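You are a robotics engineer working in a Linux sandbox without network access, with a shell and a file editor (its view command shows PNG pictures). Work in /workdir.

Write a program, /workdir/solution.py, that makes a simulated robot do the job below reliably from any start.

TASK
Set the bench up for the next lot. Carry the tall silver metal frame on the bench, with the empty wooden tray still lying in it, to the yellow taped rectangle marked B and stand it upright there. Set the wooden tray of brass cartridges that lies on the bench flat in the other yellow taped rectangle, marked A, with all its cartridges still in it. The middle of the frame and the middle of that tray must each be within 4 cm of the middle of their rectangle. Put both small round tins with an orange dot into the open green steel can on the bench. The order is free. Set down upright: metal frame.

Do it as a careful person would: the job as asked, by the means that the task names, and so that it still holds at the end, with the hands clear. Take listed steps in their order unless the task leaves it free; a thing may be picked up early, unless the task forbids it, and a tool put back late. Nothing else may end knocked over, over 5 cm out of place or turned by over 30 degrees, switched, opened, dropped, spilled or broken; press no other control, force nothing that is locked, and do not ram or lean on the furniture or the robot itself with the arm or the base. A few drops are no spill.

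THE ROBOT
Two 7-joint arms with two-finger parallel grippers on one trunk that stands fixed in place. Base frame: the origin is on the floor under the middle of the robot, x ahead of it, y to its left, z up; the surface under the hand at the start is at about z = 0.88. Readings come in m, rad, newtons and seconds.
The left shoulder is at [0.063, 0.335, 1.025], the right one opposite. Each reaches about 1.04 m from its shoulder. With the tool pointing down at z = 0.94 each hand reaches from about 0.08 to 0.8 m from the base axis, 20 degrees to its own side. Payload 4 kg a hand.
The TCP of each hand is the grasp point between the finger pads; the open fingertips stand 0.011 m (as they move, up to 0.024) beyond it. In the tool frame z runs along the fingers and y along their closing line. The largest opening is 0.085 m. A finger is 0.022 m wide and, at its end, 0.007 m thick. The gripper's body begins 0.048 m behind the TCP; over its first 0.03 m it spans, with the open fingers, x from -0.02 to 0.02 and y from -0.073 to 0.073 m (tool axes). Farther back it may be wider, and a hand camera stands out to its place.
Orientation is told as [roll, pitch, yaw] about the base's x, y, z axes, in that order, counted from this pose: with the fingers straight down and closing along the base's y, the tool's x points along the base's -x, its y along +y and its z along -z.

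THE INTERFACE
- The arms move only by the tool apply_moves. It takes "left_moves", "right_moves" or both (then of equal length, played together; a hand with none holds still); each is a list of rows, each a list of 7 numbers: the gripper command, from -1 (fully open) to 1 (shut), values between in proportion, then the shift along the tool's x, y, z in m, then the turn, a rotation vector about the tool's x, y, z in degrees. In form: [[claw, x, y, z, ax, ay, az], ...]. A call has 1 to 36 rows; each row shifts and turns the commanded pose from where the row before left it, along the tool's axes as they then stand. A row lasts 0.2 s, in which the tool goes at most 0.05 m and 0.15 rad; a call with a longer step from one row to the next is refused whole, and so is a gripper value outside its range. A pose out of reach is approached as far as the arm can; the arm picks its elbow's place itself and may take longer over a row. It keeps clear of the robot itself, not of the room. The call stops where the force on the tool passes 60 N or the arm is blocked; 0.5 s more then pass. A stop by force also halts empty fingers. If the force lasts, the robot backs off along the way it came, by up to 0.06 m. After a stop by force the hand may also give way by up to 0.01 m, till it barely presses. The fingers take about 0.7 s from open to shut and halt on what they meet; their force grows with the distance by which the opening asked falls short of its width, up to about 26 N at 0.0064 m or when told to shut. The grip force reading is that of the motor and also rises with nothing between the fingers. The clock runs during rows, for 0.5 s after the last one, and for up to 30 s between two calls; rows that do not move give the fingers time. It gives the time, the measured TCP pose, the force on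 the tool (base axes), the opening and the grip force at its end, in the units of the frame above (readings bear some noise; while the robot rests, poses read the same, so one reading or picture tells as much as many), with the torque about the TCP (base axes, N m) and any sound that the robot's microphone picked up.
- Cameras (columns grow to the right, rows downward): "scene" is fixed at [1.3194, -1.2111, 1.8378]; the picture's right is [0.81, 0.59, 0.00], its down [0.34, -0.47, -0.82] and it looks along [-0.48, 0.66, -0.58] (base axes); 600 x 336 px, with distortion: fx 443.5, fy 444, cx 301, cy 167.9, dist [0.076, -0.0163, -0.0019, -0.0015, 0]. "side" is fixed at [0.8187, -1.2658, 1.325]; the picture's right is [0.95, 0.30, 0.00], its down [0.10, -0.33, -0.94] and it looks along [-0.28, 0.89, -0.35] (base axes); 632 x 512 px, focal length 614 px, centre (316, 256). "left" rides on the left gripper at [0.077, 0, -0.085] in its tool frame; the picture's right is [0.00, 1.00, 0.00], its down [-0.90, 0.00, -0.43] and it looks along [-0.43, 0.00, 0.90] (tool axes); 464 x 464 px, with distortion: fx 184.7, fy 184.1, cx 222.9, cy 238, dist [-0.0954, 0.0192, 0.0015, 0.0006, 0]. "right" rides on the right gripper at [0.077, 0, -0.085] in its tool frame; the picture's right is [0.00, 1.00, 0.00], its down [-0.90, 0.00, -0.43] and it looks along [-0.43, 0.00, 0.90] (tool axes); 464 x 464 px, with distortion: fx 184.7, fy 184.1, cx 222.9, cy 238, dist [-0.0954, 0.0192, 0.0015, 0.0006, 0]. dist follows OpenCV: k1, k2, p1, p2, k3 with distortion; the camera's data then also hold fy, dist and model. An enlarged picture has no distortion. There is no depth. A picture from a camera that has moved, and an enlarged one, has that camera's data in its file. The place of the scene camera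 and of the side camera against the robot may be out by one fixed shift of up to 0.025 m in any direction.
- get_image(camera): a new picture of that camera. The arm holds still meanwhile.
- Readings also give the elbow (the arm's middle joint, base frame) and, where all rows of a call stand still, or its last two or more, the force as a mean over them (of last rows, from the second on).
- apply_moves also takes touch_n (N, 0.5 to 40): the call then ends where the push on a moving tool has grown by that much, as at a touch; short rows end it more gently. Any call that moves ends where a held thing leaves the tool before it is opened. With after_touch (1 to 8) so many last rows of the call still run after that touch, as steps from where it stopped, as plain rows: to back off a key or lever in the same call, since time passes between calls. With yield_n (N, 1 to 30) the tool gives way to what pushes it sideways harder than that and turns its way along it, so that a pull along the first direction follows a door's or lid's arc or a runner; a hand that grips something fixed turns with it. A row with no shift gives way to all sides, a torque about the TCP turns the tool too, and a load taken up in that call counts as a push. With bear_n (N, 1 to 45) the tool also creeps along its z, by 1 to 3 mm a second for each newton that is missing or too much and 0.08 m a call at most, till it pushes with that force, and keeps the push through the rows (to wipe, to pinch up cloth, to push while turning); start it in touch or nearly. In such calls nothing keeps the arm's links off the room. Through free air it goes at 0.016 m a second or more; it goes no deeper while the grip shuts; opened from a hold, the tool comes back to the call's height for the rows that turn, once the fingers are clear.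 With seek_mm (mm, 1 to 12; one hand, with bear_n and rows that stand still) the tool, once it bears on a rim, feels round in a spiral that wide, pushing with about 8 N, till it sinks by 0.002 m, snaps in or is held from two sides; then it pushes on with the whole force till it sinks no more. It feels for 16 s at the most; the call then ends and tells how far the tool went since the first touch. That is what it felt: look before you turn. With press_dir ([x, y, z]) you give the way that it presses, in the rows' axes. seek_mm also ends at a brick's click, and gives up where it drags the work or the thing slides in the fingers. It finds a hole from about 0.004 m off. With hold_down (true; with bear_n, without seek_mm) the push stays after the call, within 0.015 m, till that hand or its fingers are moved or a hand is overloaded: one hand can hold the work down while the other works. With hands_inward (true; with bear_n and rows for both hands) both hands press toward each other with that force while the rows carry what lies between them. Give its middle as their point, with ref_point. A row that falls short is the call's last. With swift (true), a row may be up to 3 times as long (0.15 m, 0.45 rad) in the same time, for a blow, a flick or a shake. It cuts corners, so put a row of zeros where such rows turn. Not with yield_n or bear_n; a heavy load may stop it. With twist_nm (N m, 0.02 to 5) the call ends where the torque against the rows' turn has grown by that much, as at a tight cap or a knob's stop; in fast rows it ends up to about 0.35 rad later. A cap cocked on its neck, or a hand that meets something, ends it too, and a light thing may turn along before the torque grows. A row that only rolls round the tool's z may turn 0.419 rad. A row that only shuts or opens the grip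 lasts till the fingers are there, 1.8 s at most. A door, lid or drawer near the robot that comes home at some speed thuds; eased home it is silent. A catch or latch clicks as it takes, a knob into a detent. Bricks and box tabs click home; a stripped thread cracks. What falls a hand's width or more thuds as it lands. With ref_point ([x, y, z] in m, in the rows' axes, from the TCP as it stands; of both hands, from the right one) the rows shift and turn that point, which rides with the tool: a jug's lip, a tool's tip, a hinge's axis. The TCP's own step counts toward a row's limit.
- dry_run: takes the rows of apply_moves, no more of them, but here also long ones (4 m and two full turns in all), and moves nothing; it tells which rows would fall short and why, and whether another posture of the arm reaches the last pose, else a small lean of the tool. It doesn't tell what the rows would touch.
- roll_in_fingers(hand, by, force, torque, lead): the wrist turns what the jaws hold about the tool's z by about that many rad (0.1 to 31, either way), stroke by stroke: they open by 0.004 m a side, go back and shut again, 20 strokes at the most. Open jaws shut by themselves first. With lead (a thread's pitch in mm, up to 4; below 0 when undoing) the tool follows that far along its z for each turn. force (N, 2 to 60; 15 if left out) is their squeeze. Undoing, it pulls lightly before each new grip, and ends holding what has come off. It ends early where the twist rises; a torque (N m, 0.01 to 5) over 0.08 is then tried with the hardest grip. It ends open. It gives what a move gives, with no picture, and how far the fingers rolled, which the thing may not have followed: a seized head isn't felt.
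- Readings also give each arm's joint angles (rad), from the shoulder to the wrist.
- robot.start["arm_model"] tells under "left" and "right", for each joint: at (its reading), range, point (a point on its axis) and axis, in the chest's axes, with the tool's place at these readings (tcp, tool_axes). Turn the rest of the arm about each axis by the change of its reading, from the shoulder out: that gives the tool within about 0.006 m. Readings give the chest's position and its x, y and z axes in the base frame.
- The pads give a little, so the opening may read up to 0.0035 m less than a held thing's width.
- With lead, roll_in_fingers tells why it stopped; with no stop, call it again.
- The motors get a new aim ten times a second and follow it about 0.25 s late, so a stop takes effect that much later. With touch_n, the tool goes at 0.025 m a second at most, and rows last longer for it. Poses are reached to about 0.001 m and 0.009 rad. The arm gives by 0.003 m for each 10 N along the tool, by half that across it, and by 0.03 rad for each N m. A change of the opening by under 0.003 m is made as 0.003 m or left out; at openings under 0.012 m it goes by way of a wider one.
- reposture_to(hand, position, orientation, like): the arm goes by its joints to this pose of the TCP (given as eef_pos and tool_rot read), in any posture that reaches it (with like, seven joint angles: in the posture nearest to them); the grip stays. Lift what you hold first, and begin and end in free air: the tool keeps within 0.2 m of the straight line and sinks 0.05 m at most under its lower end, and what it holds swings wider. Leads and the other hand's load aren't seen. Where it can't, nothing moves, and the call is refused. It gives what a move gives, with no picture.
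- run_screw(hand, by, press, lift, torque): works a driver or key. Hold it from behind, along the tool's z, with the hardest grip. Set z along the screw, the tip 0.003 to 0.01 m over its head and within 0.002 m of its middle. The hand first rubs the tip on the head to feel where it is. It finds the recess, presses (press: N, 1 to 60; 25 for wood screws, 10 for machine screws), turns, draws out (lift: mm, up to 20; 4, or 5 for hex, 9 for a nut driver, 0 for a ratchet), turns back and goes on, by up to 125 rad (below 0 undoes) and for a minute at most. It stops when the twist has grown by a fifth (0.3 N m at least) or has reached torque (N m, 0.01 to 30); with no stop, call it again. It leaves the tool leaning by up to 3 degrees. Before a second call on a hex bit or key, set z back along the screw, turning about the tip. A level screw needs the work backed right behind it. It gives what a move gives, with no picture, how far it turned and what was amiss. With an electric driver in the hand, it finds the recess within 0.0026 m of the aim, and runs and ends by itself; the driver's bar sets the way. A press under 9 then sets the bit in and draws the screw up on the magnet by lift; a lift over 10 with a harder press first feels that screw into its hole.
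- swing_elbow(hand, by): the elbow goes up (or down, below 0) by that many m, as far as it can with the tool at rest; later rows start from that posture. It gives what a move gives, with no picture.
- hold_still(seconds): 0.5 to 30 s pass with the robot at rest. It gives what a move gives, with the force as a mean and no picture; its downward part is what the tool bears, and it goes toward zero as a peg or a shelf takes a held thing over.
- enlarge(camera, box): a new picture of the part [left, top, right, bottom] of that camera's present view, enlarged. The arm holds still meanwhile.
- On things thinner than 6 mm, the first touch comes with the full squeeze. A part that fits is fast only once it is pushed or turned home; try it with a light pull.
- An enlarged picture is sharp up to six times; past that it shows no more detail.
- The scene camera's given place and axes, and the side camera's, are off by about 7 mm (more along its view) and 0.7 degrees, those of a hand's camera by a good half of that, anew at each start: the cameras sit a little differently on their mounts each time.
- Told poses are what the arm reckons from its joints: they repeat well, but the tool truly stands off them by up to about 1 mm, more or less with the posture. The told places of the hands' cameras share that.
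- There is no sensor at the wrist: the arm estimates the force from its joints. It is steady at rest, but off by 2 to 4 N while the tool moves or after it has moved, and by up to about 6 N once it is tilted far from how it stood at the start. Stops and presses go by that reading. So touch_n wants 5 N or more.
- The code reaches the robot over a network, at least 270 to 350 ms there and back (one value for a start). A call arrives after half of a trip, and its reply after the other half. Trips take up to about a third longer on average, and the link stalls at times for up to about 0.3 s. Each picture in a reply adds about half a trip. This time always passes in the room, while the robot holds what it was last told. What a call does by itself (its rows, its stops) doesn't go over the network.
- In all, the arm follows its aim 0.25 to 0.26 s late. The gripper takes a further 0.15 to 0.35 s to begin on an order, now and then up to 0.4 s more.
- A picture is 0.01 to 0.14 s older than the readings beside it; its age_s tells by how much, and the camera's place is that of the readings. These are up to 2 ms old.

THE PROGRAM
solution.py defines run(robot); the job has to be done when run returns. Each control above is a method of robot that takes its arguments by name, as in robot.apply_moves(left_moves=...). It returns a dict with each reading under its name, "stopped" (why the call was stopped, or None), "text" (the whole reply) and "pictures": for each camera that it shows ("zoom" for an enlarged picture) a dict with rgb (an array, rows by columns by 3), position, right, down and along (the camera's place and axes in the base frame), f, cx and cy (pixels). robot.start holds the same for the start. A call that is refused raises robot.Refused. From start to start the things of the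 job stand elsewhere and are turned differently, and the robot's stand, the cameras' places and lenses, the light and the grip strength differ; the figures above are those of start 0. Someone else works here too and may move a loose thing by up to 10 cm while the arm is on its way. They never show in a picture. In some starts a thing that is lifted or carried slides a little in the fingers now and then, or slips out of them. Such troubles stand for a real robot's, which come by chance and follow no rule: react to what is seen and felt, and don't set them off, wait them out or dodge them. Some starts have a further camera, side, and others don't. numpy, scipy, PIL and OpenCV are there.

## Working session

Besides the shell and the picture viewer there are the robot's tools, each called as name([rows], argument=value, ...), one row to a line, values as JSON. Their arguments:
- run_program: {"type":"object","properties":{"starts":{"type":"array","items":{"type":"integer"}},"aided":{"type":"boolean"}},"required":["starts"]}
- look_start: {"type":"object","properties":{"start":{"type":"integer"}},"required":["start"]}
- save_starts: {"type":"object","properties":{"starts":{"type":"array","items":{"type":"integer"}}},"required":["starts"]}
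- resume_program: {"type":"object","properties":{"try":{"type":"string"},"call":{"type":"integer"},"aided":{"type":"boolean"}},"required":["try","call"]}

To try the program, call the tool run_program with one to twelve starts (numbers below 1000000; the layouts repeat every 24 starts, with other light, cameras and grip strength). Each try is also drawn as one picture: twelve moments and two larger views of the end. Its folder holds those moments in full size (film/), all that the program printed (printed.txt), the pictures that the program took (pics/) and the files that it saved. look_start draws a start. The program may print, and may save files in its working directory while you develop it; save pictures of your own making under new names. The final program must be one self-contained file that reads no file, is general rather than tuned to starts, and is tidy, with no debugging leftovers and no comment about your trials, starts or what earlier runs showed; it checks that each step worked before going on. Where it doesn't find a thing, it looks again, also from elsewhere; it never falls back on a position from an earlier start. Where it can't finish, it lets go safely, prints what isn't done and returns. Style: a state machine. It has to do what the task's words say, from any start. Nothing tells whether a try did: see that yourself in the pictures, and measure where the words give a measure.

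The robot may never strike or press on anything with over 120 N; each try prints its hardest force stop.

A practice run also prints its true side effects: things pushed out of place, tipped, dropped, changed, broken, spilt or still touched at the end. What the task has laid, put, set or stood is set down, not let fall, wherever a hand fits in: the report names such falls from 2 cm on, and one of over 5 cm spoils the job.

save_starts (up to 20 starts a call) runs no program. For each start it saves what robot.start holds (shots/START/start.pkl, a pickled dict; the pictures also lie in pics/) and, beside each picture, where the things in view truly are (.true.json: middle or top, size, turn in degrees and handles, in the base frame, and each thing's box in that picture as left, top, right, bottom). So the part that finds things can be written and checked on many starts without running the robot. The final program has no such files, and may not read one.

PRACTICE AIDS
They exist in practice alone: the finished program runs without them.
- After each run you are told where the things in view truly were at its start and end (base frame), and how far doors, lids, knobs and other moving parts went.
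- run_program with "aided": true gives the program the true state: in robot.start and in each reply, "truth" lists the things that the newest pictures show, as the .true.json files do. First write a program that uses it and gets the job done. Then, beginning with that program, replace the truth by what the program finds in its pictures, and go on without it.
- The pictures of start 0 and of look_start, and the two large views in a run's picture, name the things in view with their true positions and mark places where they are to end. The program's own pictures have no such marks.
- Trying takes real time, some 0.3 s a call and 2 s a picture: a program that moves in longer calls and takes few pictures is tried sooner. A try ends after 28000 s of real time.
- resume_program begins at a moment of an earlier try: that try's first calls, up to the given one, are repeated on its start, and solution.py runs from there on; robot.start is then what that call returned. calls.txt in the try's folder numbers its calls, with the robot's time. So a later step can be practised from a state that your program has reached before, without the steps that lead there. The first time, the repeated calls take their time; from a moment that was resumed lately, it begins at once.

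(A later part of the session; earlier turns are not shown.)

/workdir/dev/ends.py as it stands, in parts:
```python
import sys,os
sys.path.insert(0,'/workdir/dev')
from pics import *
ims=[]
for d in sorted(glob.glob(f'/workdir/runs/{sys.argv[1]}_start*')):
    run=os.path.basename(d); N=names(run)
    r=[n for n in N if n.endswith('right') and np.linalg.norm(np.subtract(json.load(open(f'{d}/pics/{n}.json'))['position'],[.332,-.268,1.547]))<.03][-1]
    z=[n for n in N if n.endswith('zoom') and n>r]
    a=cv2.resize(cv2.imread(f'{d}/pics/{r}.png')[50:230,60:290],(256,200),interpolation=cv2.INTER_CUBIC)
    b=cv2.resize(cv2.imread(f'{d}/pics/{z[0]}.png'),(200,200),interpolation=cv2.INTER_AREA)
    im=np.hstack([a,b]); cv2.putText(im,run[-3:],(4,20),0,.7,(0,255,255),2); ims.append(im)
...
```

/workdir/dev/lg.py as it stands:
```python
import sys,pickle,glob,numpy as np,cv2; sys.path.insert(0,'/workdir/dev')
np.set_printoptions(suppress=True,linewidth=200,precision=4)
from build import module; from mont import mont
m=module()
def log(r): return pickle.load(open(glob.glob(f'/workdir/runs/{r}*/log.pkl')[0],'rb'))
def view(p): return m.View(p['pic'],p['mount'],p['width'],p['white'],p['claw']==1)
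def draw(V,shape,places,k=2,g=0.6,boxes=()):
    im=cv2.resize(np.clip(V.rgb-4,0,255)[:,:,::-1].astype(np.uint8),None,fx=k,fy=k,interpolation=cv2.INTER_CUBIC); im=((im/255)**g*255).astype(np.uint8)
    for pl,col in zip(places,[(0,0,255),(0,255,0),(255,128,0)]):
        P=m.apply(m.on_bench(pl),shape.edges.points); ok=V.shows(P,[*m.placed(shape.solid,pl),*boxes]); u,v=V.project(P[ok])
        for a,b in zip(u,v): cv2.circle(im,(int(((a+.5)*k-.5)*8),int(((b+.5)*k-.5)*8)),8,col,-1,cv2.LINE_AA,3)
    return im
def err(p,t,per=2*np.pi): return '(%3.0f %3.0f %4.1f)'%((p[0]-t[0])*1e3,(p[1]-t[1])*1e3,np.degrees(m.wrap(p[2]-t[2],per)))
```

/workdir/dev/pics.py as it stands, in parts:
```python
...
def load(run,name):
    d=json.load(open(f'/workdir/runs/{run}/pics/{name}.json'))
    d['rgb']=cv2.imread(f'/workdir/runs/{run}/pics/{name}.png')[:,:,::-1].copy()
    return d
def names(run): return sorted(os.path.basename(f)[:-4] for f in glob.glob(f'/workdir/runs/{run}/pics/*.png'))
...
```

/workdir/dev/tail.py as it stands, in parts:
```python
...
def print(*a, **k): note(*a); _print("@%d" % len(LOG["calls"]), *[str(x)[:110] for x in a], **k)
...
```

```bash
cd /workdir && cat dev/pics.py; ls src; wc -l src/*; grep -n "def " solution.py | head -200
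```

```text
from lg import *
import json,os
def load(run,name):
    d=json.load(open(f'/workdir/runs/{run}/pics/{name}.json'))
    d['rgb']=cv2.imread(f'/workdir/runs/{run}/pics/{name}.png')[:,:,::-1].copy()
    return d
def names(run): return sorted(os.path.basename(f)[:-4] for f in glob.glob(f'/workdir/runs/{run}/pics/*.png'))
def cams(run):
    N=names(run); out={}
    for h in ('left','right'):
        P=[load(run,n) for n in N if n.endswith(h)][:3]
        mount=m.find_mount_error(P[:2])
        out[h]=(mount,m.View(P[2],mount,m.OPEN).white)
    return out
def V(run,name,C,h=None):
    h=h or name.split('_')[1]
    return m.View(load(run,name),C[h][0],m.OPEN,C[h][1])
10_base.py
20_arm.py
30_view.py
40_find.py
50_handling.py
55_entry.py
60_hand.py
70_scene.py
80_job.py
  209 src/10_base.py
  174 src/20_arm.py
  175 src/30_view.py
  284 src/40_find.py
  161 src/50_handling.py
   78 src/55_entry.py
  133 src/60_hand.py
  177 src/70_scene.py
  356 src/80_job.py
 1747 total
41:def pose(position=(0, 0, 0), rotation=np.eye(3)):
49:def rotation_of(vector):
54:def vector_of(rotation):
58:def turn(axis, angle):
62:def on_bench(place, lift=0.0):
67:def tool_pose(position, along, camera_side):
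74:def drawn_back(tool, distance):
79:def apply(matrix, points):
83:def unit(vector):
87:def heading(azimuth, elevation=0.0):
91:def wrap(angle, period=2 * np.pi):
95:def apart(place, other):
99:def polyline(corners, steps):
110:def span(x, y, z, within=np.eye(4)):
116:def capsule(a, b, radius):
121:def placed(boxes, place):
125:def distances(points, boxes):
178:def fingertip_reach(width):
183:def hand_spheres(width):
200:def tin_spheres(grip):
206:def outline_points(boxes):
219:    def __init__(self, start, name):
229:    def chain(self, postures):
240:    def tool(self, postures):
243:    def jacobian(self, postures):
248:    def step(self, postures, targets, damping=1e-6):
258:    def solve(self, targets, tries, near):
270:    def track(self, postures, paths):
281:    def slack(self, postures):
285:    def elbow_up(self, postures):
290:    def wrist_lever(self, postures, loads):
296:    def spheres(self, postures, hand):
307:    def clearance(self, postures, hand, obstacles):
311:    def as_obstacles(self, posture):
317:    def route(self, start, goal, hand, obstacles, allowed=None):
322:        def free(a, b):
331:        def branch(tree, target, reach):
337:        def straightened(way):
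344:        def search(seed):
358:        def length(way):
367:def minimise(residuals, guesses, steps):
392:def blurred(image, sigma):
396:def mean_over(image, mask):
403:    def __init__(self, picture, mount_error, opening, white=None, holding=False):
412:    def rays(self, points):
418:    def project(self, points):
426:    def shows(self, points, boxes=()):
441:    def read(self, image, points):
448:    def bench_colour(self):
453:    def layer(self, name, blur=0.0):
459:    def derive(self, name):
478:    def edge_strength(self, edges, blur):
485:    def pixels_per_metre(self, point):
489:def bench_grid(xs, ys, step, height):
494:def lines(segments, spacing):
504:def box_segments(*boxes):
510:def moved(edges, matrices):
514:def grid_round(middle, reach, step):
520:def best_of(score, candidates):
525:def climb(score, start, step, halvings):
537:def find_mount_error(pictures):
549:    def error_of(values):
552:    def score(candidates, blur):
591:def bench_map(views, name, height, boxes=(), unseen=0.0):
598:def match_rectangle(field, half, yaws, hollow=None, surround=0.02):
614:def map_clear_of(boxes, margin):
618:def level_edges(view, points, boxes=()):
627:def match_outline(field, weights, normals):
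632:def peaks_of(response, points, least, yaws=0.0):
639:def edge_match(shape, views, near, blur, boxes=()):
650:def fit(shape, views, place, reach=0.02, swing=0.12, boxes=(), pull=0.0):
653:    def score(near, blur):
663:def find_spots(views):
675:def read_letter(view, spot):
696:def find_tray(views, boxes):
699:    def without_gaps(name, gap):
707:def fit_tray(view, place, reach, boxes=()):
724:def fuller_end(view, tray):
738:def find_frame(views):
753:def fit_frame(view, place, reach):
758:def find_can(views, boxes):
766:    def darkness(places):
771:    def best_with_hinge_toward(azimuth):
779:def tin_level(middle, reach, step):
784:def find_dots(views, middle, reach, boxes=()):
799:def find_discs(view, middle, reach, boxes=()):
811:def fit_upright_tin(view, place, reach, boxes=()):
819:def fit_tin(view, place, reach, boxes=()):
825:def find_tins_in_can(view, can):
835:    def share_and_mean(mask):
863:def course(start, option, steps=10):
870:def stood_off(grip, style, tilt, shares):
875:def plan_handling(hand, style, start, options, obstacles, onward=None):
928:def by_cost(lists_of_plans):
932:def likeness(plan, other):
937:def tin_grip(spin, lean):
943:def tin_options(tin, leans):
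947:def frame_carry_options(start, spot, side):
971:def frame_stands(start, spot):
979:def frame_turn_options(start, stand):
988:def tray_options(start, spot, cant):
1012:    def __init__(self, arm, can, grip, obstacles, tins_inside):
1020:    def tin_at(self, postures):
1023:    def gaps(self, postures):
1029:    def strain(self, postures):
1037:    def drop(self, postures):
1041:    def end_residuals(self, postures):
1048:    def way_residuals(self, ways):
1058:    def search(self, near):
1080:    def refine(self, ways):
1091:    def __init__(self, robot, readings, name):
1099:    def reading(self, name):
1103:    def tool(self):
1107:    def posture(self):
1111:    def width(self):
1115:    def upward_force(self):
1118:    def holds(self, style):
1121:    def command(self, control, **arguments):
1133:    def follow(self, targets, step=0.025, **guard):
1146:    def open_to(self, width):
1152:    def shut(self):
1155:    def travel(self, posture, obstacles, load=np.empty((0, 4)), allowed=None):
1165:    def reposture(self, posture):
1181:    def set_elbow(self, posture):
1187:    def picture(self):
1190:    def look(self):
1196:    def enlarge(self, point, radius):
1206:    def viewpoint(self, target, sights, obstacles):
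1225:    def __init__(self, hands):
1236:    def known_places(self):
1240:    def obstacles(self, without=None):
1246:    def screens(self, without=None):
1252:    def boxes_of(things, without):
1255:    def missing(self):
1260:    def tins_not_found(self):
1263:    def in_place(self, thing, letter):
1266:    def not_done(self):
1274:    def begin_survey(self):
1279:    def update(self):
1292:    def close_ups(self, place, radius, height=0.03):
1300:    def locate_frame(self):
1305:    def locate_tray(self):
1317:    def locate_can(self):
1326:    def measure_can(self, views, least_quality, pull):
1334:    def locate_spots(self):
1343:    def on_open_bench(self, place):
1349:    def may_be_new_tin(self, place):
1352:    def confirm_tin(self, place, fit_in):
1361:    def locate_tins(self):
1370:    def locate_upturned_tin(self):
1380:    def unknown_in_can(self, points):
1383:    def note_tins_in_can(self, view):
1386:    def note_release(self, views, point):
1407:    def __init__(self, robot):
1419:    def run(self):
1431:    def calibrate(self):
1438:    def survey(self):
1456:    def search_can(self):
1469:    def choose(self):
1485:    def measure_can(self):
1501:    def approach(self):
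1510:    def grasp(self):
1526:    def bring_tin(self):
1534:    def lower_tin(self):
1557:    def return_tin(self):
1567:    def carry_frame(self):
1582:    def slide_tray(self):
1588:    def put_down(self):
1601:    def let_go(self):
1611:    def recover(self):
1625:    def finish(self):
1640:    def plans(self, hand, style, start, options, thing, onward=None):
1647:    def plan_tin(self):
1660:    def plan_frame(self):
1666:        def carries(start):
1670:        def turns(*stands):
1686:    def plan_tray(self):
1697:    def can_entry(self, grip):
1704:    def other(self, hand):
1707:    def hand_for_can(self):
1710:    def obstacles(self, hand):
1714:    def travel(self, hand, posture):
1717:    def travel_with_tin(self, posture):
1723:    def leave(self, share=1.0):
1732:    def check_hold(self):
1737:    def relocate(self, reach):
1746:def run(robot):
```

```bash
cd /workdir && ls shots | head -50; python3 - <<'E'
import json,glob
for s in sorted(glob.glob('shots/*'),key=lambda p:int(p.split('/')[-1]) if p.split('/')[-1].isdigit() else 0)[:3]:
    for f in glob.glob(s+'/pics/*scene.true.json'):
        d=json.load(open(f)); print(f); print(json.dumps(d)[:2500])
E
```

```text
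0
1
10
11
12
13
14
15
16
17
18
19
2
20
21
22
23
24
25
26
27
28
29
3
30
31
4
5
6
7
8
9
shots/0/pics/000_scene.true.json
{"time_s": 0.0, "things": [{"name": "metal frame", "centre": [0.376, -0.264, 1.045], "size": [0.164, 0.132, 0.33], "yaw": 88.0, "tilt": 0, "foot_top_z": [0.88, 1.21], "box": [209, 77, 274, 188]}, {"name": "taped spot B", "top": [0.75, 0.02, 0.88], "size": [0.2, 0.29], "yaw": -90.0}, {"name": "part-filled wooden tray", "centre": [0.466, -0.674, 0.893], "size": [0.146, 0.25, 0.027], "yaw": 122.0, "tilt": 0, "foot_top_z": [0.88, 0.907], "box": [123, 219, 223, 266]}, {"name": "taped spot A", "top": [0.75, -0.25, 0.88], "size": [0.2, 0.29], "yaw": -90.0}, {"name": "orange-dot desiccant tin", "centre": [0.42, 0.379, 0.887], "size": [0.052, 0.052, 0.014], "yaw": 87.0, "tilt": 0, "foot_top_z": [0.88, 0.894], "box": [342, 104, 354, 111]}, {"name": "orange-dot desiccant tin", "centre": [0.33, 0.29, 0.887], "size": [0.052, 0.052, 0.014], "yaw": 123.0, "tilt": 0, "foot_top_z": [0.88, 0.894], "box": [315, 106, 327, 113]}, {"name": "empty wooden tray", "centre": [0.376, -0.264, 0.897], "size": [0.146, 0.25, 0.027], "yaw": 88.0, "tilt": 0, "foot_top_z": [0.884, 0.911], "box": [208, 149, 285, 192]}]}
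shots/1/pics/000_scene.true.json
{"time_s": 0.0, "things": [{"name": "metal frame", "centre": [0.515, 0.041, 1.045], "size": [0.164, 0.132, 0.33], "yaw": 30.0, "tilt": 0, "foot_top_z": [0.88, 1.21], "box": [283, 74, 331, 187]}, {"name": "taped spot B", "top": [0.8, 0.07, 0.88], "size": [0.2, 0.29], "yaw": -90.0}, {"name": "part-filled wooden tray", "centre": [0.643, -0.529, 0.893], "size": [0.146, 0.25, 0.027], "yaw": -147.0, "tilt": 0, "foot_top_z": [0.88, 0.907], "box": [124, 107, 202, 140]}, {"name": "taped spot A", "top": [0.8, -0.2, 0.88], "size": [0.2, 0.29], "yaw": -90.0}, {"name": "orange-dot desiccant tin", "centre": [0.476, 0.313, 0.887], "size": [0.052, 0.052, 0.014], "yaw": 11.0, "tilt": 0, "foot_top_z": [0.88, 0.894], "box": [373, 187, 390, 202]}, {"name": "lot 2208 steel can", "top": [0.8, 0.31, 0.883], "size": [0.15, 0.29], "yaw": 90.0}, {"name": "orange-dot desiccant tin", "centre": [0.555, 0.503, 0.887], "size": [0.052, 0.052, 0.014], "yaw": 153.0, "tilt": 0, "foot_top_z": [0.88, 0.894], "box": [419, 233, 439, 250]}, {"name": "empty wooden tray", "centre": [0.515, 0.041, 0.897], "size": [0.146, 0.25, 0.027], "yaw": 30.0, "tilt": 0, "foot_top_z": [0.884, 0.911], "box": [268, 145, 343, 186]}]}
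shots/2/pics/000_scene.true.json
{"time_s": 0.0, "things": [{"name": "metal frame", "centre": [0.422, 0.072, 1.045], "size": [0.164, 0.132, 0.33], "yaw": 53.0, "tilt": 0, "foot_top_z": [0.88, 1.21], "box": [285, 69, 357, 210]}, {"name": "taped spot B", "top": [0.75, 0.07, 0.88], "size": [0.2, 0.29], "yaw": -90.0}, {"name": "part-filled wooden tray", "centre": [0.402, -0.443, 0.893], "size": [0.146, 0.25, 0.027], "yaw": -143.0, "tilt": 0, "foot_top_z": [0.88, 0.907], "box": [246, 69, 311, 112]}, {"name": "taped spot A", "top": [0.75, -0.2, 0.88], "size": [0.2, 0.29], "yaw": -90.0}, {"name": "orange-dot desiccant tin", "centre": [0.374, 0.261, 0.887], "size": [0.052, 0.052, 0.014], "yaw": -60.0, "tilt": 0, "foot_top_z": [0.88, 0.894], "box": [348, 219, 368, 238]}, {"name": "orange-dot desiccant tin", "centre": [0.325, 0.344, 0.887], "size": [0.052, 0.052, 0.014], "yaw": 74.0, "tilt": 0, "foot_top_z": [0.88, 0.894], "box": [378, 239, 400, 260]}, {"name": "empty wooden tray", "centre": [0.422, 0.072, 0.897], "size": [0.146, 0.25, 0.027], "yaw": 53.0, "tilt": 0, "foot_top_z": [0.884, 0.911], "box": [271, 156, 365, 211]}, {"name": "brass cartridge", "centre": [0.35, -0.374, 0.893], "size": [0.02, 0.02, 0.136], "yaw": -50.0, "tilt": 91, "foot_top_z": [0.88, 0.906], "box": [288, 90, 307, 104]}, {"name": "brass cartridge", "centre": [0.337, -0.357, 0.893], "size": [0.02, 0.02, 0.136], "yaw": -50.0, "tilt": 91, "foot_top_z": [0.88, 0.906]}]}
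```

```bash
cd /workdir && sed -n 1274,1335p solution.py && cat > dev/count.py <<'E'
import sys,os
sys.path.insert(0,'/workdir/dev')
from pics import *
ims=[]
for d in sorted(glob.glob(f'/workdir/runs/{sys.argv[1]}_start*')):
    run=os.path.basename(d); N=names(run)
    r=[n for n in N if n.endswith('right') and np.linalg.norm(np.subtract(json.load(open(f'{d}/pics/{n}.json'))['position'],[.332,-.268,1.547]))<.03]
    row=[]
    for q in (r[0],r[-1]):
        z=[n for n in N if n.endswith('zoom') and n>q]
        row.append(cv2.resize(cv2.imread(f'{d}/pics/{z[0]}.png'),(330,330),interpolation=cv2.INTER_AREA))
    im=np.hstack(row); cv2.putText(im,run[-3:],(4,20),0,.7,(0,255,255),2); ims.append(im)
for k in (0,6):
    cv2.imwrite(f'/workdir/v/count_{sys.argv[1]}_{k}.png',np.vstack([np.hstack(ims[j:j+2]) for j in range(k,k+6,2)]))
E
python3 dev/count.py 040; python3 dev/count.py 039
```

```text
    def begin_survey(self):
        self.earlier_places = self.known_places()
        self.tray = self.frame = self.can = None
        self.tins, self.views = [], []

    def update(self):
        """Add what the hands' cameras show now, and search all views for what is still missing."""
        self.views += [hand.look() for hand in self.hands]
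        if self.frame is None:
            self.locate_frame()
        if self.tray is None:
            self.locate_tray()
        if self.can is None:
            self.locate_can()
        if self.spots is None:
            self.locate_spots()
        self.locate_tins()

    def close_ups(self, place, radius, height=0.03):
        """Enlarged views of a place, from those cameras that show most of it, the nearer one first."""
        middle = on_bench(place, height)[:3, 3]
        hiding = [box for box in self.screens() if distances(middle - [0, 0, 0.015], [box]) > 0]
        for hand in sorted(self.hands, key=lambda hand: apart(hand.tool[:, 3], place)):
            if hand.look().shows(middle + 0.5 * radius * RING, hiding).mean() > 0.4:
                yield hand.enlarge(middle, radius)

    def locate_frame(self):
        place, quality = find_frame(self.views)
        if quality > 0.26:
            self.frame = place

    def locate_tray(self):
        """Look closely at the likeliest place, and then at the one where the tray was left."""
        hiding = self.screens()
        for rough in (find_tray(self.views, hiding).place, self.earlier_places[0]):
            for view in () if rough is None else self.close_ups(rough, 0.16):
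                nearer, _ = fit_tray(view, rough, 0.028, hiding)
                place, quality = fit_tray(view, nearer, 0.028, hiding)
                end = fuller_end(view, place)
                if quality > 0.45 and abs(end) > 0.15:
                    self.tray = place + [0, 0, np.pi * (end < 0)]
                    return

    def locate_can(self):
        """The place measured from close by holds as long as the can is seen there."""
        (can, quality), measured = find_can(self.views, self.screens()), self.measured_can
        if quality > 0.35:
            if measured is not None and apart(can, measured) < 0.018 and abs(wrap(can[2] - measured[2])) < 0.08:
                self.can = measured
            else:
                self.can, self.measured_can = can, None

    def measure_can(self, views, least_quality, pull):
        """Whether these close views show the can about where it was; they then give its place."""
        place, quality = fit(CAN_SHAPE, views, self.can, 0.02, 0.09, self.screens(self.can), pull)
        self.measured_can = None
        if quality > least_quality:
            self.can = self.measured_can = place
        return self.measured_can is not None

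    def locate_spots(self):
        self.rectangles = find_spots(self.views)
```

View /workdir/v/count_040_0.png

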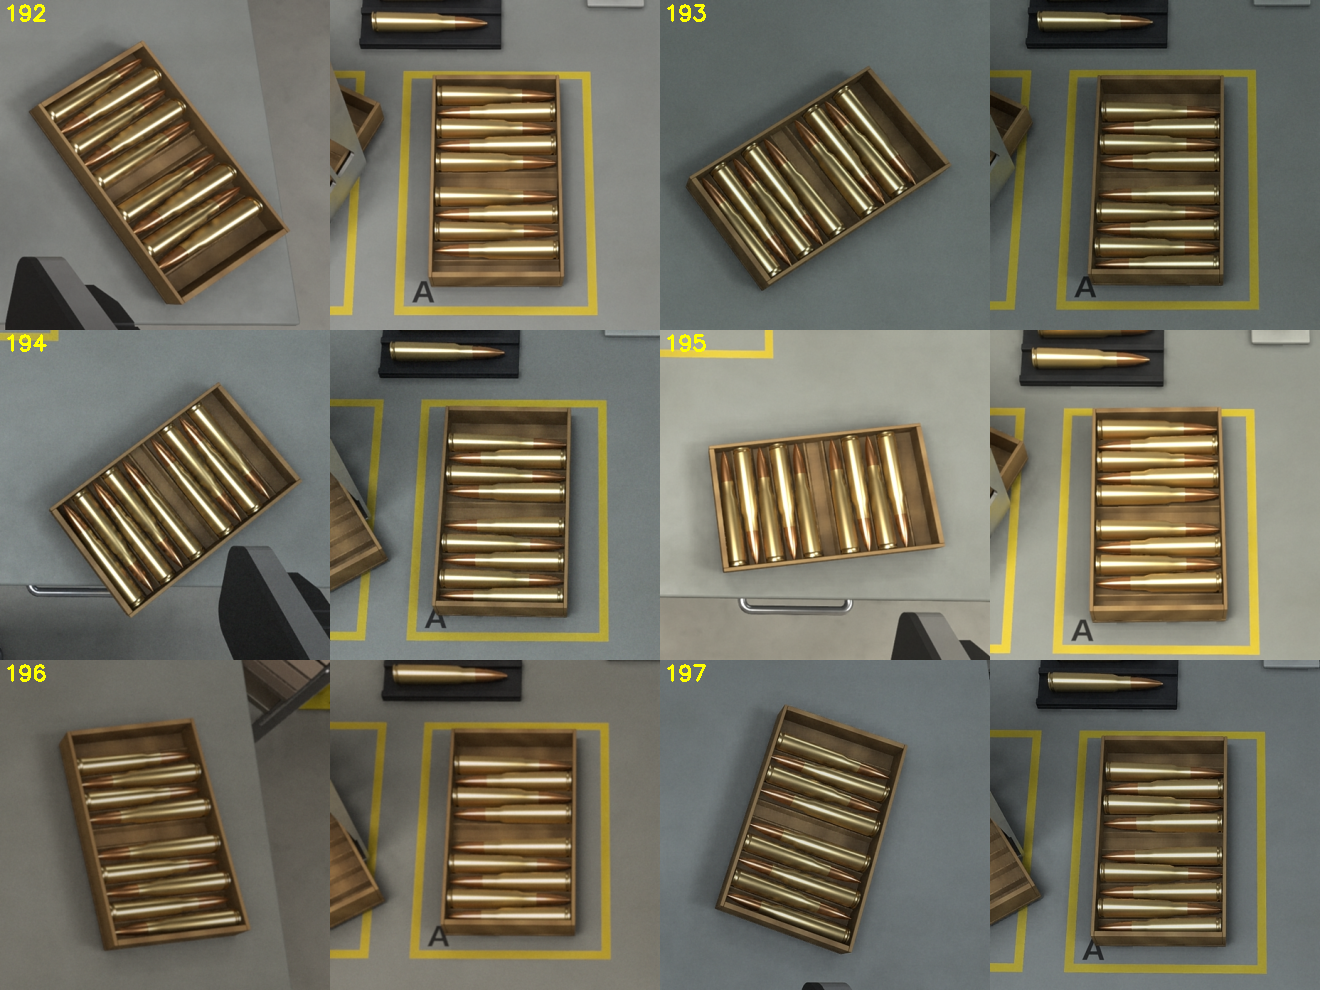

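View /workdir/v/count_040_6.png

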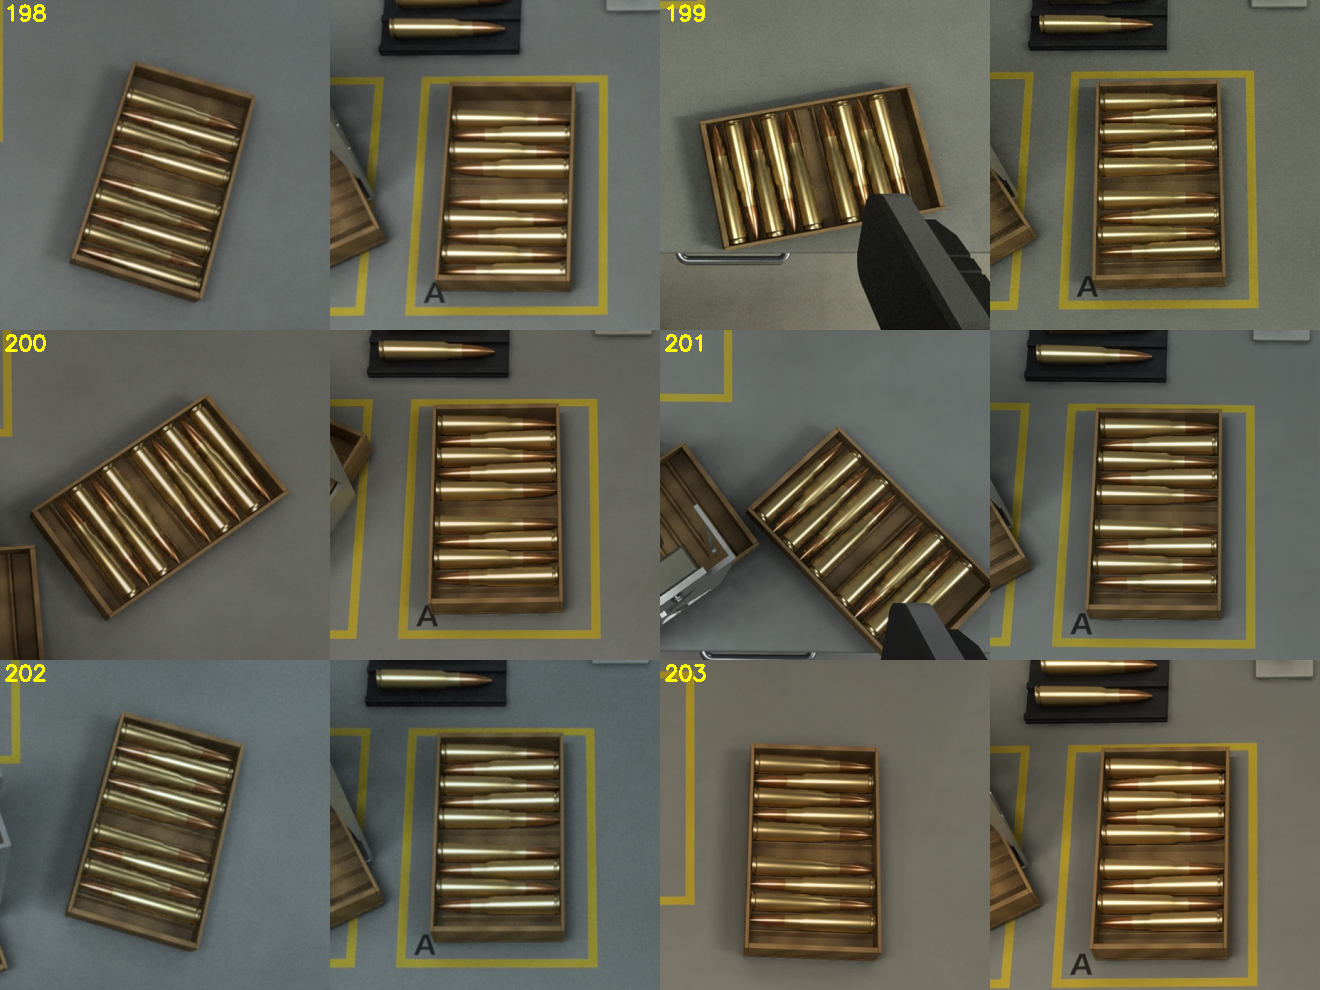

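```bash
cd /workdir && python3 - <<'E'
import cv2,numpy as np
a=cv2.imread('v/count_039_0.png');b=cv2.imread('v/count_039_6.png')
ends=[]
for im in (a,b):
    for r in range(3):
        for c in range(2):
            t=im[r*330:(r+1)*330,c*660+330:c*660+660].copy(); t[:24,:60]=im[r*330:r*330+24,c*660:c*660+60]; ends.append(t)
cv2.imwrite('v/count_039_ends.png',np.vstack([np.hstack(ends[k:k+4]) for k in (0,4,8)]))
d='runs/040_start194/pics/'
N=['040_left','048_left','053_left','056_left','081_left','089_left','103_left','118_left']
ims=[]
for n in N:
    im=cv2.imread(d+n+'.png'); im=cv2.resize(im,(380,380),interpolation=cv2.INTER_AREA); cv2.putText(im,n,(4,20),0,.7,(0,255,255),2); ims.append(im)
cv2.imwrite('v/f194.png',np.vstack([np.hstack(ims[:4]),np.hstack(ims[4:])]))
E
sed -n 1403,1747p solution.py
```

```text
    MOST_PLANS, MOST_SETBACKS = 24, 40
    TOUCH = 10                  # N, at which a guarded move ends
    BORNE = 12                  # N, the least that a hand feels of the frame's weight

    def __init__(self, robot):
        readings = dict(robot.start)
        self.robot, self.hands = robot, [Hand(robot, readings, name) for name in ("left", "right")]
        self.scene = Scene(self.hands)
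        self.plan = None            # the piece of work under way
        self.place = None           # where its thing was last seen
        self.grip = None            # the tool's pose in the axes of the thing, while it holds it
        self.way_out = []           # tool poses that lead the working hand back into free air
        self.entry_way = None       # postures that lead it into the can
        self.begun, self.failed = [], []        # plans
        self.can_searched = False

    def run(self):
        state, setbacks = self.calibrate, 0
        while state:
            try:
                state = state()
            except Setback as setback:
                print(f"Setback in {state.__name__}: {setback}")
                setbacks += 1
                state = self.recover if setbacks < self.MOST_SETBACKS else self.finish

    # States that look and decide

    def calibrate(self):
        """The open fingers show how each camera sits on its hand."""
        for hand in self.hands:
            self.travel(hand, self.OVERLOOKS[0])
            hand.mount_error = find_mount_error([self.robot.start["pictures"][hand.name], hand.picture()])
        return self.survey

    def survey(self):
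        """Look the bench over, from further places as long as something is missing."""
        self.plan, scene = None, self.scene
        for count, overlook in enumerate(self.OVERLOOKS):
            for hand in self.hands:
                self.travel(hand, overlook)
                hand.open_to(OPEN)
            if count == 0:
                scene.begin_survey()
            scene.update()
            if "tins" in scene.missing() and scene.lost_at is not None:
                if not self.can_searched and scene.can is not None:
                    return self.search_can
                scene.locate_upturned_tin()
            if not scene.missing():
                return self.choose
        return self.search_can if "tins" in scene.missing() and not self.can_searched and scene.can is not None else self.choose

    def search_can(self):
        """A tin that is nowhere on the bench may be in the can."""
        hand, scene = self.hand_for_can(), self.scene
        self.can_searched = True
        self.travel(self.other(hand), self.PARKED)
        for azimuth, along in product((0, 0.9, -0.9), (0, -0.1, 0.1)):
            target = apply(on_bench(scene.can), [[along, 0, 0]])[0] - 0.08 * heading(azimuth)
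            posture = hand.viewpoint(target, list(product([azimuth], (-1.4, -1.2), (0.5, 0.42))), self.obstacles(hand))
            if posture is not None and "tins" in scene.missing():
                self.travel(hand, posture)
                scene.note_tins_in_can(hand.look())
        return self.survey if scene.missing() else self.choose

    def choose(self):
        """No work is safe unless the tall things are known. The tins go first, while there is the most room round the can."""
        scene = self.scene
        _, frame, can = scene.known_places()
        if frame is None or can is None or len(self.begun) == self.MOST_PLANS:
            return self.finish
        if scene.tins and scene.can is not None and scene.measured_can is None:
            return self.measure_can
        for planner in (self.plan_tin, self.plan_frame, self.plan_tray):
            plans = planner()
            if plans:
                self.plan = plans[0]
                self.begun.append(self.plan)
                return self.approach
        return self.finish

    def measure_can(self):
        """The hand only just fits into the can, so look at it from close by and from two sides."""
        hand, views = self.hand_for_can(), []
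        rim = on_bench(self.scene.can, CAN_RIM)[:3, 3]
        self.travel(self.other(hand), self.PARKED)
        for azimuths in ((0.9, 1.2, 0.6), (-0.1, -0.4, -0.7, 0.2)):
            posture = hand.viewpoint(rim, list(product(azimuths, (-0.7, -0.45), (0.38, 0.46))), self.obstacles(hand))
            if posture is not None:
                self.travel(hand, posture)
                views.append(hand.look())
        if not self.scene.measure_can(views or self.scene.views, 0.35, pull=0):
            raise Setback("the can is not where the survey showed it")
        return self.choose

    # States that move things

    def approach(self):
        hand = self.plan.hand
        self.travel(self.other(hand), self.PARKED)
        hand.open_to(self.plan.style.opening)
        self.travel(hand, self.plan.posture)
        if self.plan.style is FRAME_CARRY:
            hand.set_elbow(self.plan.posture)
        return self.grasp

    def grasp(self):
        """Close in by stages, with a new look at the thing before each."""
        hand, style, option = self.plan.hand, self.plan.style, self.plan.option
        self.place = self.plan.start
        for shares in ((1, 0.55), (0.55, 0)):
            self.place = self.relocate(0.02)
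            grip = on_bench(self.place) @ option.grip
            self.way_out = stood_off(grip, style, option.tilt, np.linspace(0, 1, 5))
            hand.follow(stood_off(grip, style, option.tilt, shares), touch_n=self.TOUCH)
        if style is not TIN_PICK:       # a tin that is not between the jaws shows in their width
            self.relocate(0.008)
        hand.shut()
        self.check_hold()
        self.grip = option.grip
        return {"tin": self.bring_tin, "frame": self.carry_frame, "tray": self.slide_tray}[style.thing]

    def bring_tin(self):
        self.scene.tins = [tin for tin in self.scene.tins if tin is not self.plan.start]
        self.can_searched = False
        self.leave()
        self.check_hold()
        self.travel_with_tin(self.entry_way[0])
        return self.lower_tin

    def lower_tin(self):
        """Down into the can, let go just over its floor, and look on the way out that the tin lies there."""
        hand, scene = self.plan.hand, self.scene
        if not scene.measure_can([hand.look()], 0.22, pull=5):
            raise Setback("the can is not where it was measured")
        entry = self.can_entry(self.grip)
        self.entry_way = entry.refine(self.entry_way)
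        path = hand.arm.tool(polyline(self.entry_way, 4))
        self.way_out = path[::-1]
        try:
            hand.follow(path, touch_n=self.TOUCH)
        except Touch:
            if entry.drop(hand.posture) > max(0.018, entry.drop(self.entry_way[-1]) + 0.005):
                raise
        self.check_hold()
        hand.open_to(entry.RELEASE_WIDTH)
        self.grip, point, views = None, entry.tin_at(hand.posture), []
        for share in (0.5, 1):
            self.leave(share)
            views.append(hand.look())
        scene.note_release(views, point)
        return self.survey

    def return_tin(self):
        """Take a tin that cannot go into the can now back to where it lay."""
        hand = self.plan.hand
        self.leave()
        self.travel_with_tin(self.plan.posture)
        self.way_out = stood_off(on_bench(self.place) @ self.grip, TIN_PICK, 0, np.linspace(0, 1, 5))
        with suppress(Touch):
            hand.follow(self.way_out[::-1], touch_n=self.TOUCH)
        return self.let_go

    def carry_frame(self):
        """Lift the frame just clear of the bench, and feel after every short leg that the hand still bears it."""
        hand = self.plan.hand
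        path = on_bench(course(self.place, self.plan.option), self.plan.style.lift) @ self.grip
        unloaded = hand.upward_force
        for count, target in enumerate(path):
            if count:
                hand.follow(target, 0.012, touch_n=1.5 * self.TOUCH)
            else:
                hand.follow(target, 0.005)
            self.check_hold()
            if unloaded - hand.upward_force < self.BORNE:
                raise Setback("the hand does not bear the frame's weight")
        return self.put_down

    def slide_tray(self):
        """The tray is too heavy to be lifted by a wall, so it stays flat on the bench all the way."""
        self.plan.hand.follow(on_bench(course(self.place, self.plan.option)) @ self.grip, 0.01, touch_n=2 * self.TOUCH)
        self.check_hold()
        return self.put_down

    def put_down(self):
        """Lower the frame or the tray where it is, till the bench bears it."""
        hand, style = self.plan.hand, self.plan.style
        thing = hand.aim @ np.linalg.inv(self.grip)
        place = np.array([*thing[:2, 3], np.arctan2(thing[1, 0], thing[0, 0])])
        standing, self.grip = on_bench(place) @ self.grip, None
        self.way_out = stood_off(standing, style, self.plan.option.tilt, np.linspace(0, 1, 5))
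        setattr(self.scene, style.thing, place)
        if style.lift and hand.holds(style):
            with suppress(Touch):
                hand.follow(pose([0, 0, -0.002]) @ standing, 0.004, touch_n=35)
        return self.let_go

    def let_go(self):
        hand, style = self.plan.hand, self.plan.style
        self.grip = None
        if hand.claw == 1:
            hand.open_to(CanEntry.RELEASE_WIDTH if style is TIN_PICK else style.opening)
        self.leave()
        return self.survey

    # States that end things

    def recover(self):
        """Set down what is held and get clear; the survey then shows how things stand."""
        if self.plan is None:
            return self.survey
        self.failed.append(self.plan)
        if self.grip is None:
            return self.let_go
        if self.plan.style is not TIN_PICK:
            return self.put_down
        if self.plan.hand.holds(TIN_PICK):
            return self.return_tin
        self.scene.lost_at = np.array([*self.plan.hand.tool[:2, 3], 0])
        return self.let_go

    def finish(self):
        """What is still held now is lowered till something bears it."""
        for hand in self.hands:
            if hand.claw == 1:
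                with suppress(Setback):
                    hand.follow(pose([0, 0, BENCH + 0.02 - hand.tool[2, 3]]) @ hand.tool, touch_n=self.TOUCH)
            with suppress(Setback):
                hand.open_to(OPEN)
        for text in self.scene.not_done():
            print("Not done:", text)
        if not self.scene.not_done():
            print("The bench is set up.")

    # Planning

    def plans(self, hand, style, start, options, thing, onward=None):
        """Plans to move `thing` from `start`, where it stands or will stand. What has failed before counts against them."""
        obstacles = self.scene.obstacles(thing) + self.other(hand).arm.as_obstacles(self.PARKED)
        failed = [plan for plan in self.failed if plan.hand is hand and plan.style is style and apart(plan.start, start) < 0.015]
        return [plan._replace(cost=plan.cost + sum(likeness(plan, other) for other in failed))
                for plan in plan_handling(hand, style, start, options, obstacles, onward)]

    def plan_tin(self):
        """A grip that leads on smoothly into the can; the hand leans far only where it cannot reach the tin otherwise."""
        if self.scene.can is None or not self.scene.tins:
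            return []
        hand = self.hand_for_can()
        self.entry_way = self.can_entry(tin_grip(0, 0)).search(hand.posture)
        for leans in np.radians([(0, 18), (36, 54)]):
            plans = by_cost(self.plans(hand, TIN_PICK, tin, tin_options(tin, leans), tin, self.entry_way[0])
                            for tin in self.scene.tins)
            if plans:
                return plans
        return []

    def plan_frame(self):
        """Straight to B if a level hand can take the frame well as it stands; else first to where one can, or just nearer."""
        frame, spots = self.scene.frame, self.scene.spots
        if frame is None or not spots or self.scene.in_place(frame, "B"):
            return []

        def carries(start):
            return by_cost(self.plans(hand, FRAME_CARRY, start, frame_carry_options(start, spots["B"], hand.side), frame)
                           for hand in self.hands)

        def turns(*stands):
            return by_cost(self.plans(hand, FRAME_TURN, frame, frame_turn_options(frame, stand), frame)
                           for hand, stand in product(self.hands, stands))

        best = carries(frame)[:1]
        if best and best[0].cost < 7 + 2 * sum(plan.style is FRAME_TURN for plan in self.begun):
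            return best
        for stand in frame_stands(frame, spots["B"]):
            onward = carries(stand)
            first = onward and turns(stand)
            if first:
                best = by_cost([best, [first[0]._replace(cost=onward[0].cost + 1)]])
                if onward[0].cost < 6:
                    break
        return best or turns(*(frame - [0.1, aside, 0] for aside in (0, -0.05, 0.05) if frame[0] > 0.5))

    def plan_tray(self):
        """The jaws are canted only where they cannot reach the tray otherwise."""
        tray, spots = self.scene.tray, self.scene.spots
        if tray is None or not spots or self.scene.in_place(tray, "A"):
            return []
        for cant in (0, 0.2, 0.35):
            plans = by_cost(self.plans(hand, TRAY_SLIDE, tray, tray_options(tray, spots["A"], cant), tray) for hand in self.hands)
            if plans:
                return plans
        return []

    def can_entry(self, grip):
        scene = self.scene
        around = [box for box in scene.obstacles(scene.can) if distances(on_bench(scene.can, 0.2)[:3, 3], [box]) < 0.5]
        return CanEntry(self.hand_for_can().arm, scene.can, grip, around, scene.tins_in_can)

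    # Steps that several states share

    def other(self, hand):
        return self.hands[hand is self.hands[0]]

    def hand_for_can(self):
        return self.hands[int(self.scene.can[1] < 0)]

    def obstacles(self, hand):
        other = self.other(hand)
        return self.scene.obstacles() + other.arm.as_obstacles(other.posture)

    def travel(self, hand, posture):
        hand.travel(posture, self.obstacles(hand))

    def travel_with_tin(self, posture):
        """The tin stays over the bench all the way."""
        hand, nearest = self.plan.hand, min(0.4, self.place[0] - 0.02)
        hand.travel(posture, self.obstacles(hand), tin_spheres(self.grip), lambda points: points[:, 0] > nearest)
        self.check_hold()

    def leave(self, share=1.0):
        """Follow this share of what is left of the way out, from its point nearest to the tool."""
        if len(self.way_out):
            hand = self.plan.hand
            nearest = np.argmin(np.linalg.norm(self.way_out[:, :3, 3] - hand.tool[:3, 3], axis=1))
            last = nearest + int(share * (len(self.way_out) - 1 - nearest))
            hand.follow(self.way_out[nearest + 1:last + 1], 0.015)
            self.way_out = self.way_out[last:] if share < 1 else []

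    def check_hold(self):
        hand, style = self.plan.hand, self.plan.style
        if not hand.holds(style):
            raise Setback(f"the jaws are {hand.width:.3f} m apart, so they do not hold the {style.thing}")

    def relocate(self, reach):
        """Where the working hand's camera shows the thing, which must be within `reach` of where it was."""
        style = self.plan.style
        place, quality = style.fit(self.plan.hand.look(), self.place, reach)
        if quality < style.least_quality or apart(place, self.place) > reach + 0.004:
            raise Setback(f"the {style.thing} is not where it was seen before")
        return place


def run(robot):
    Job(robot).run()
```

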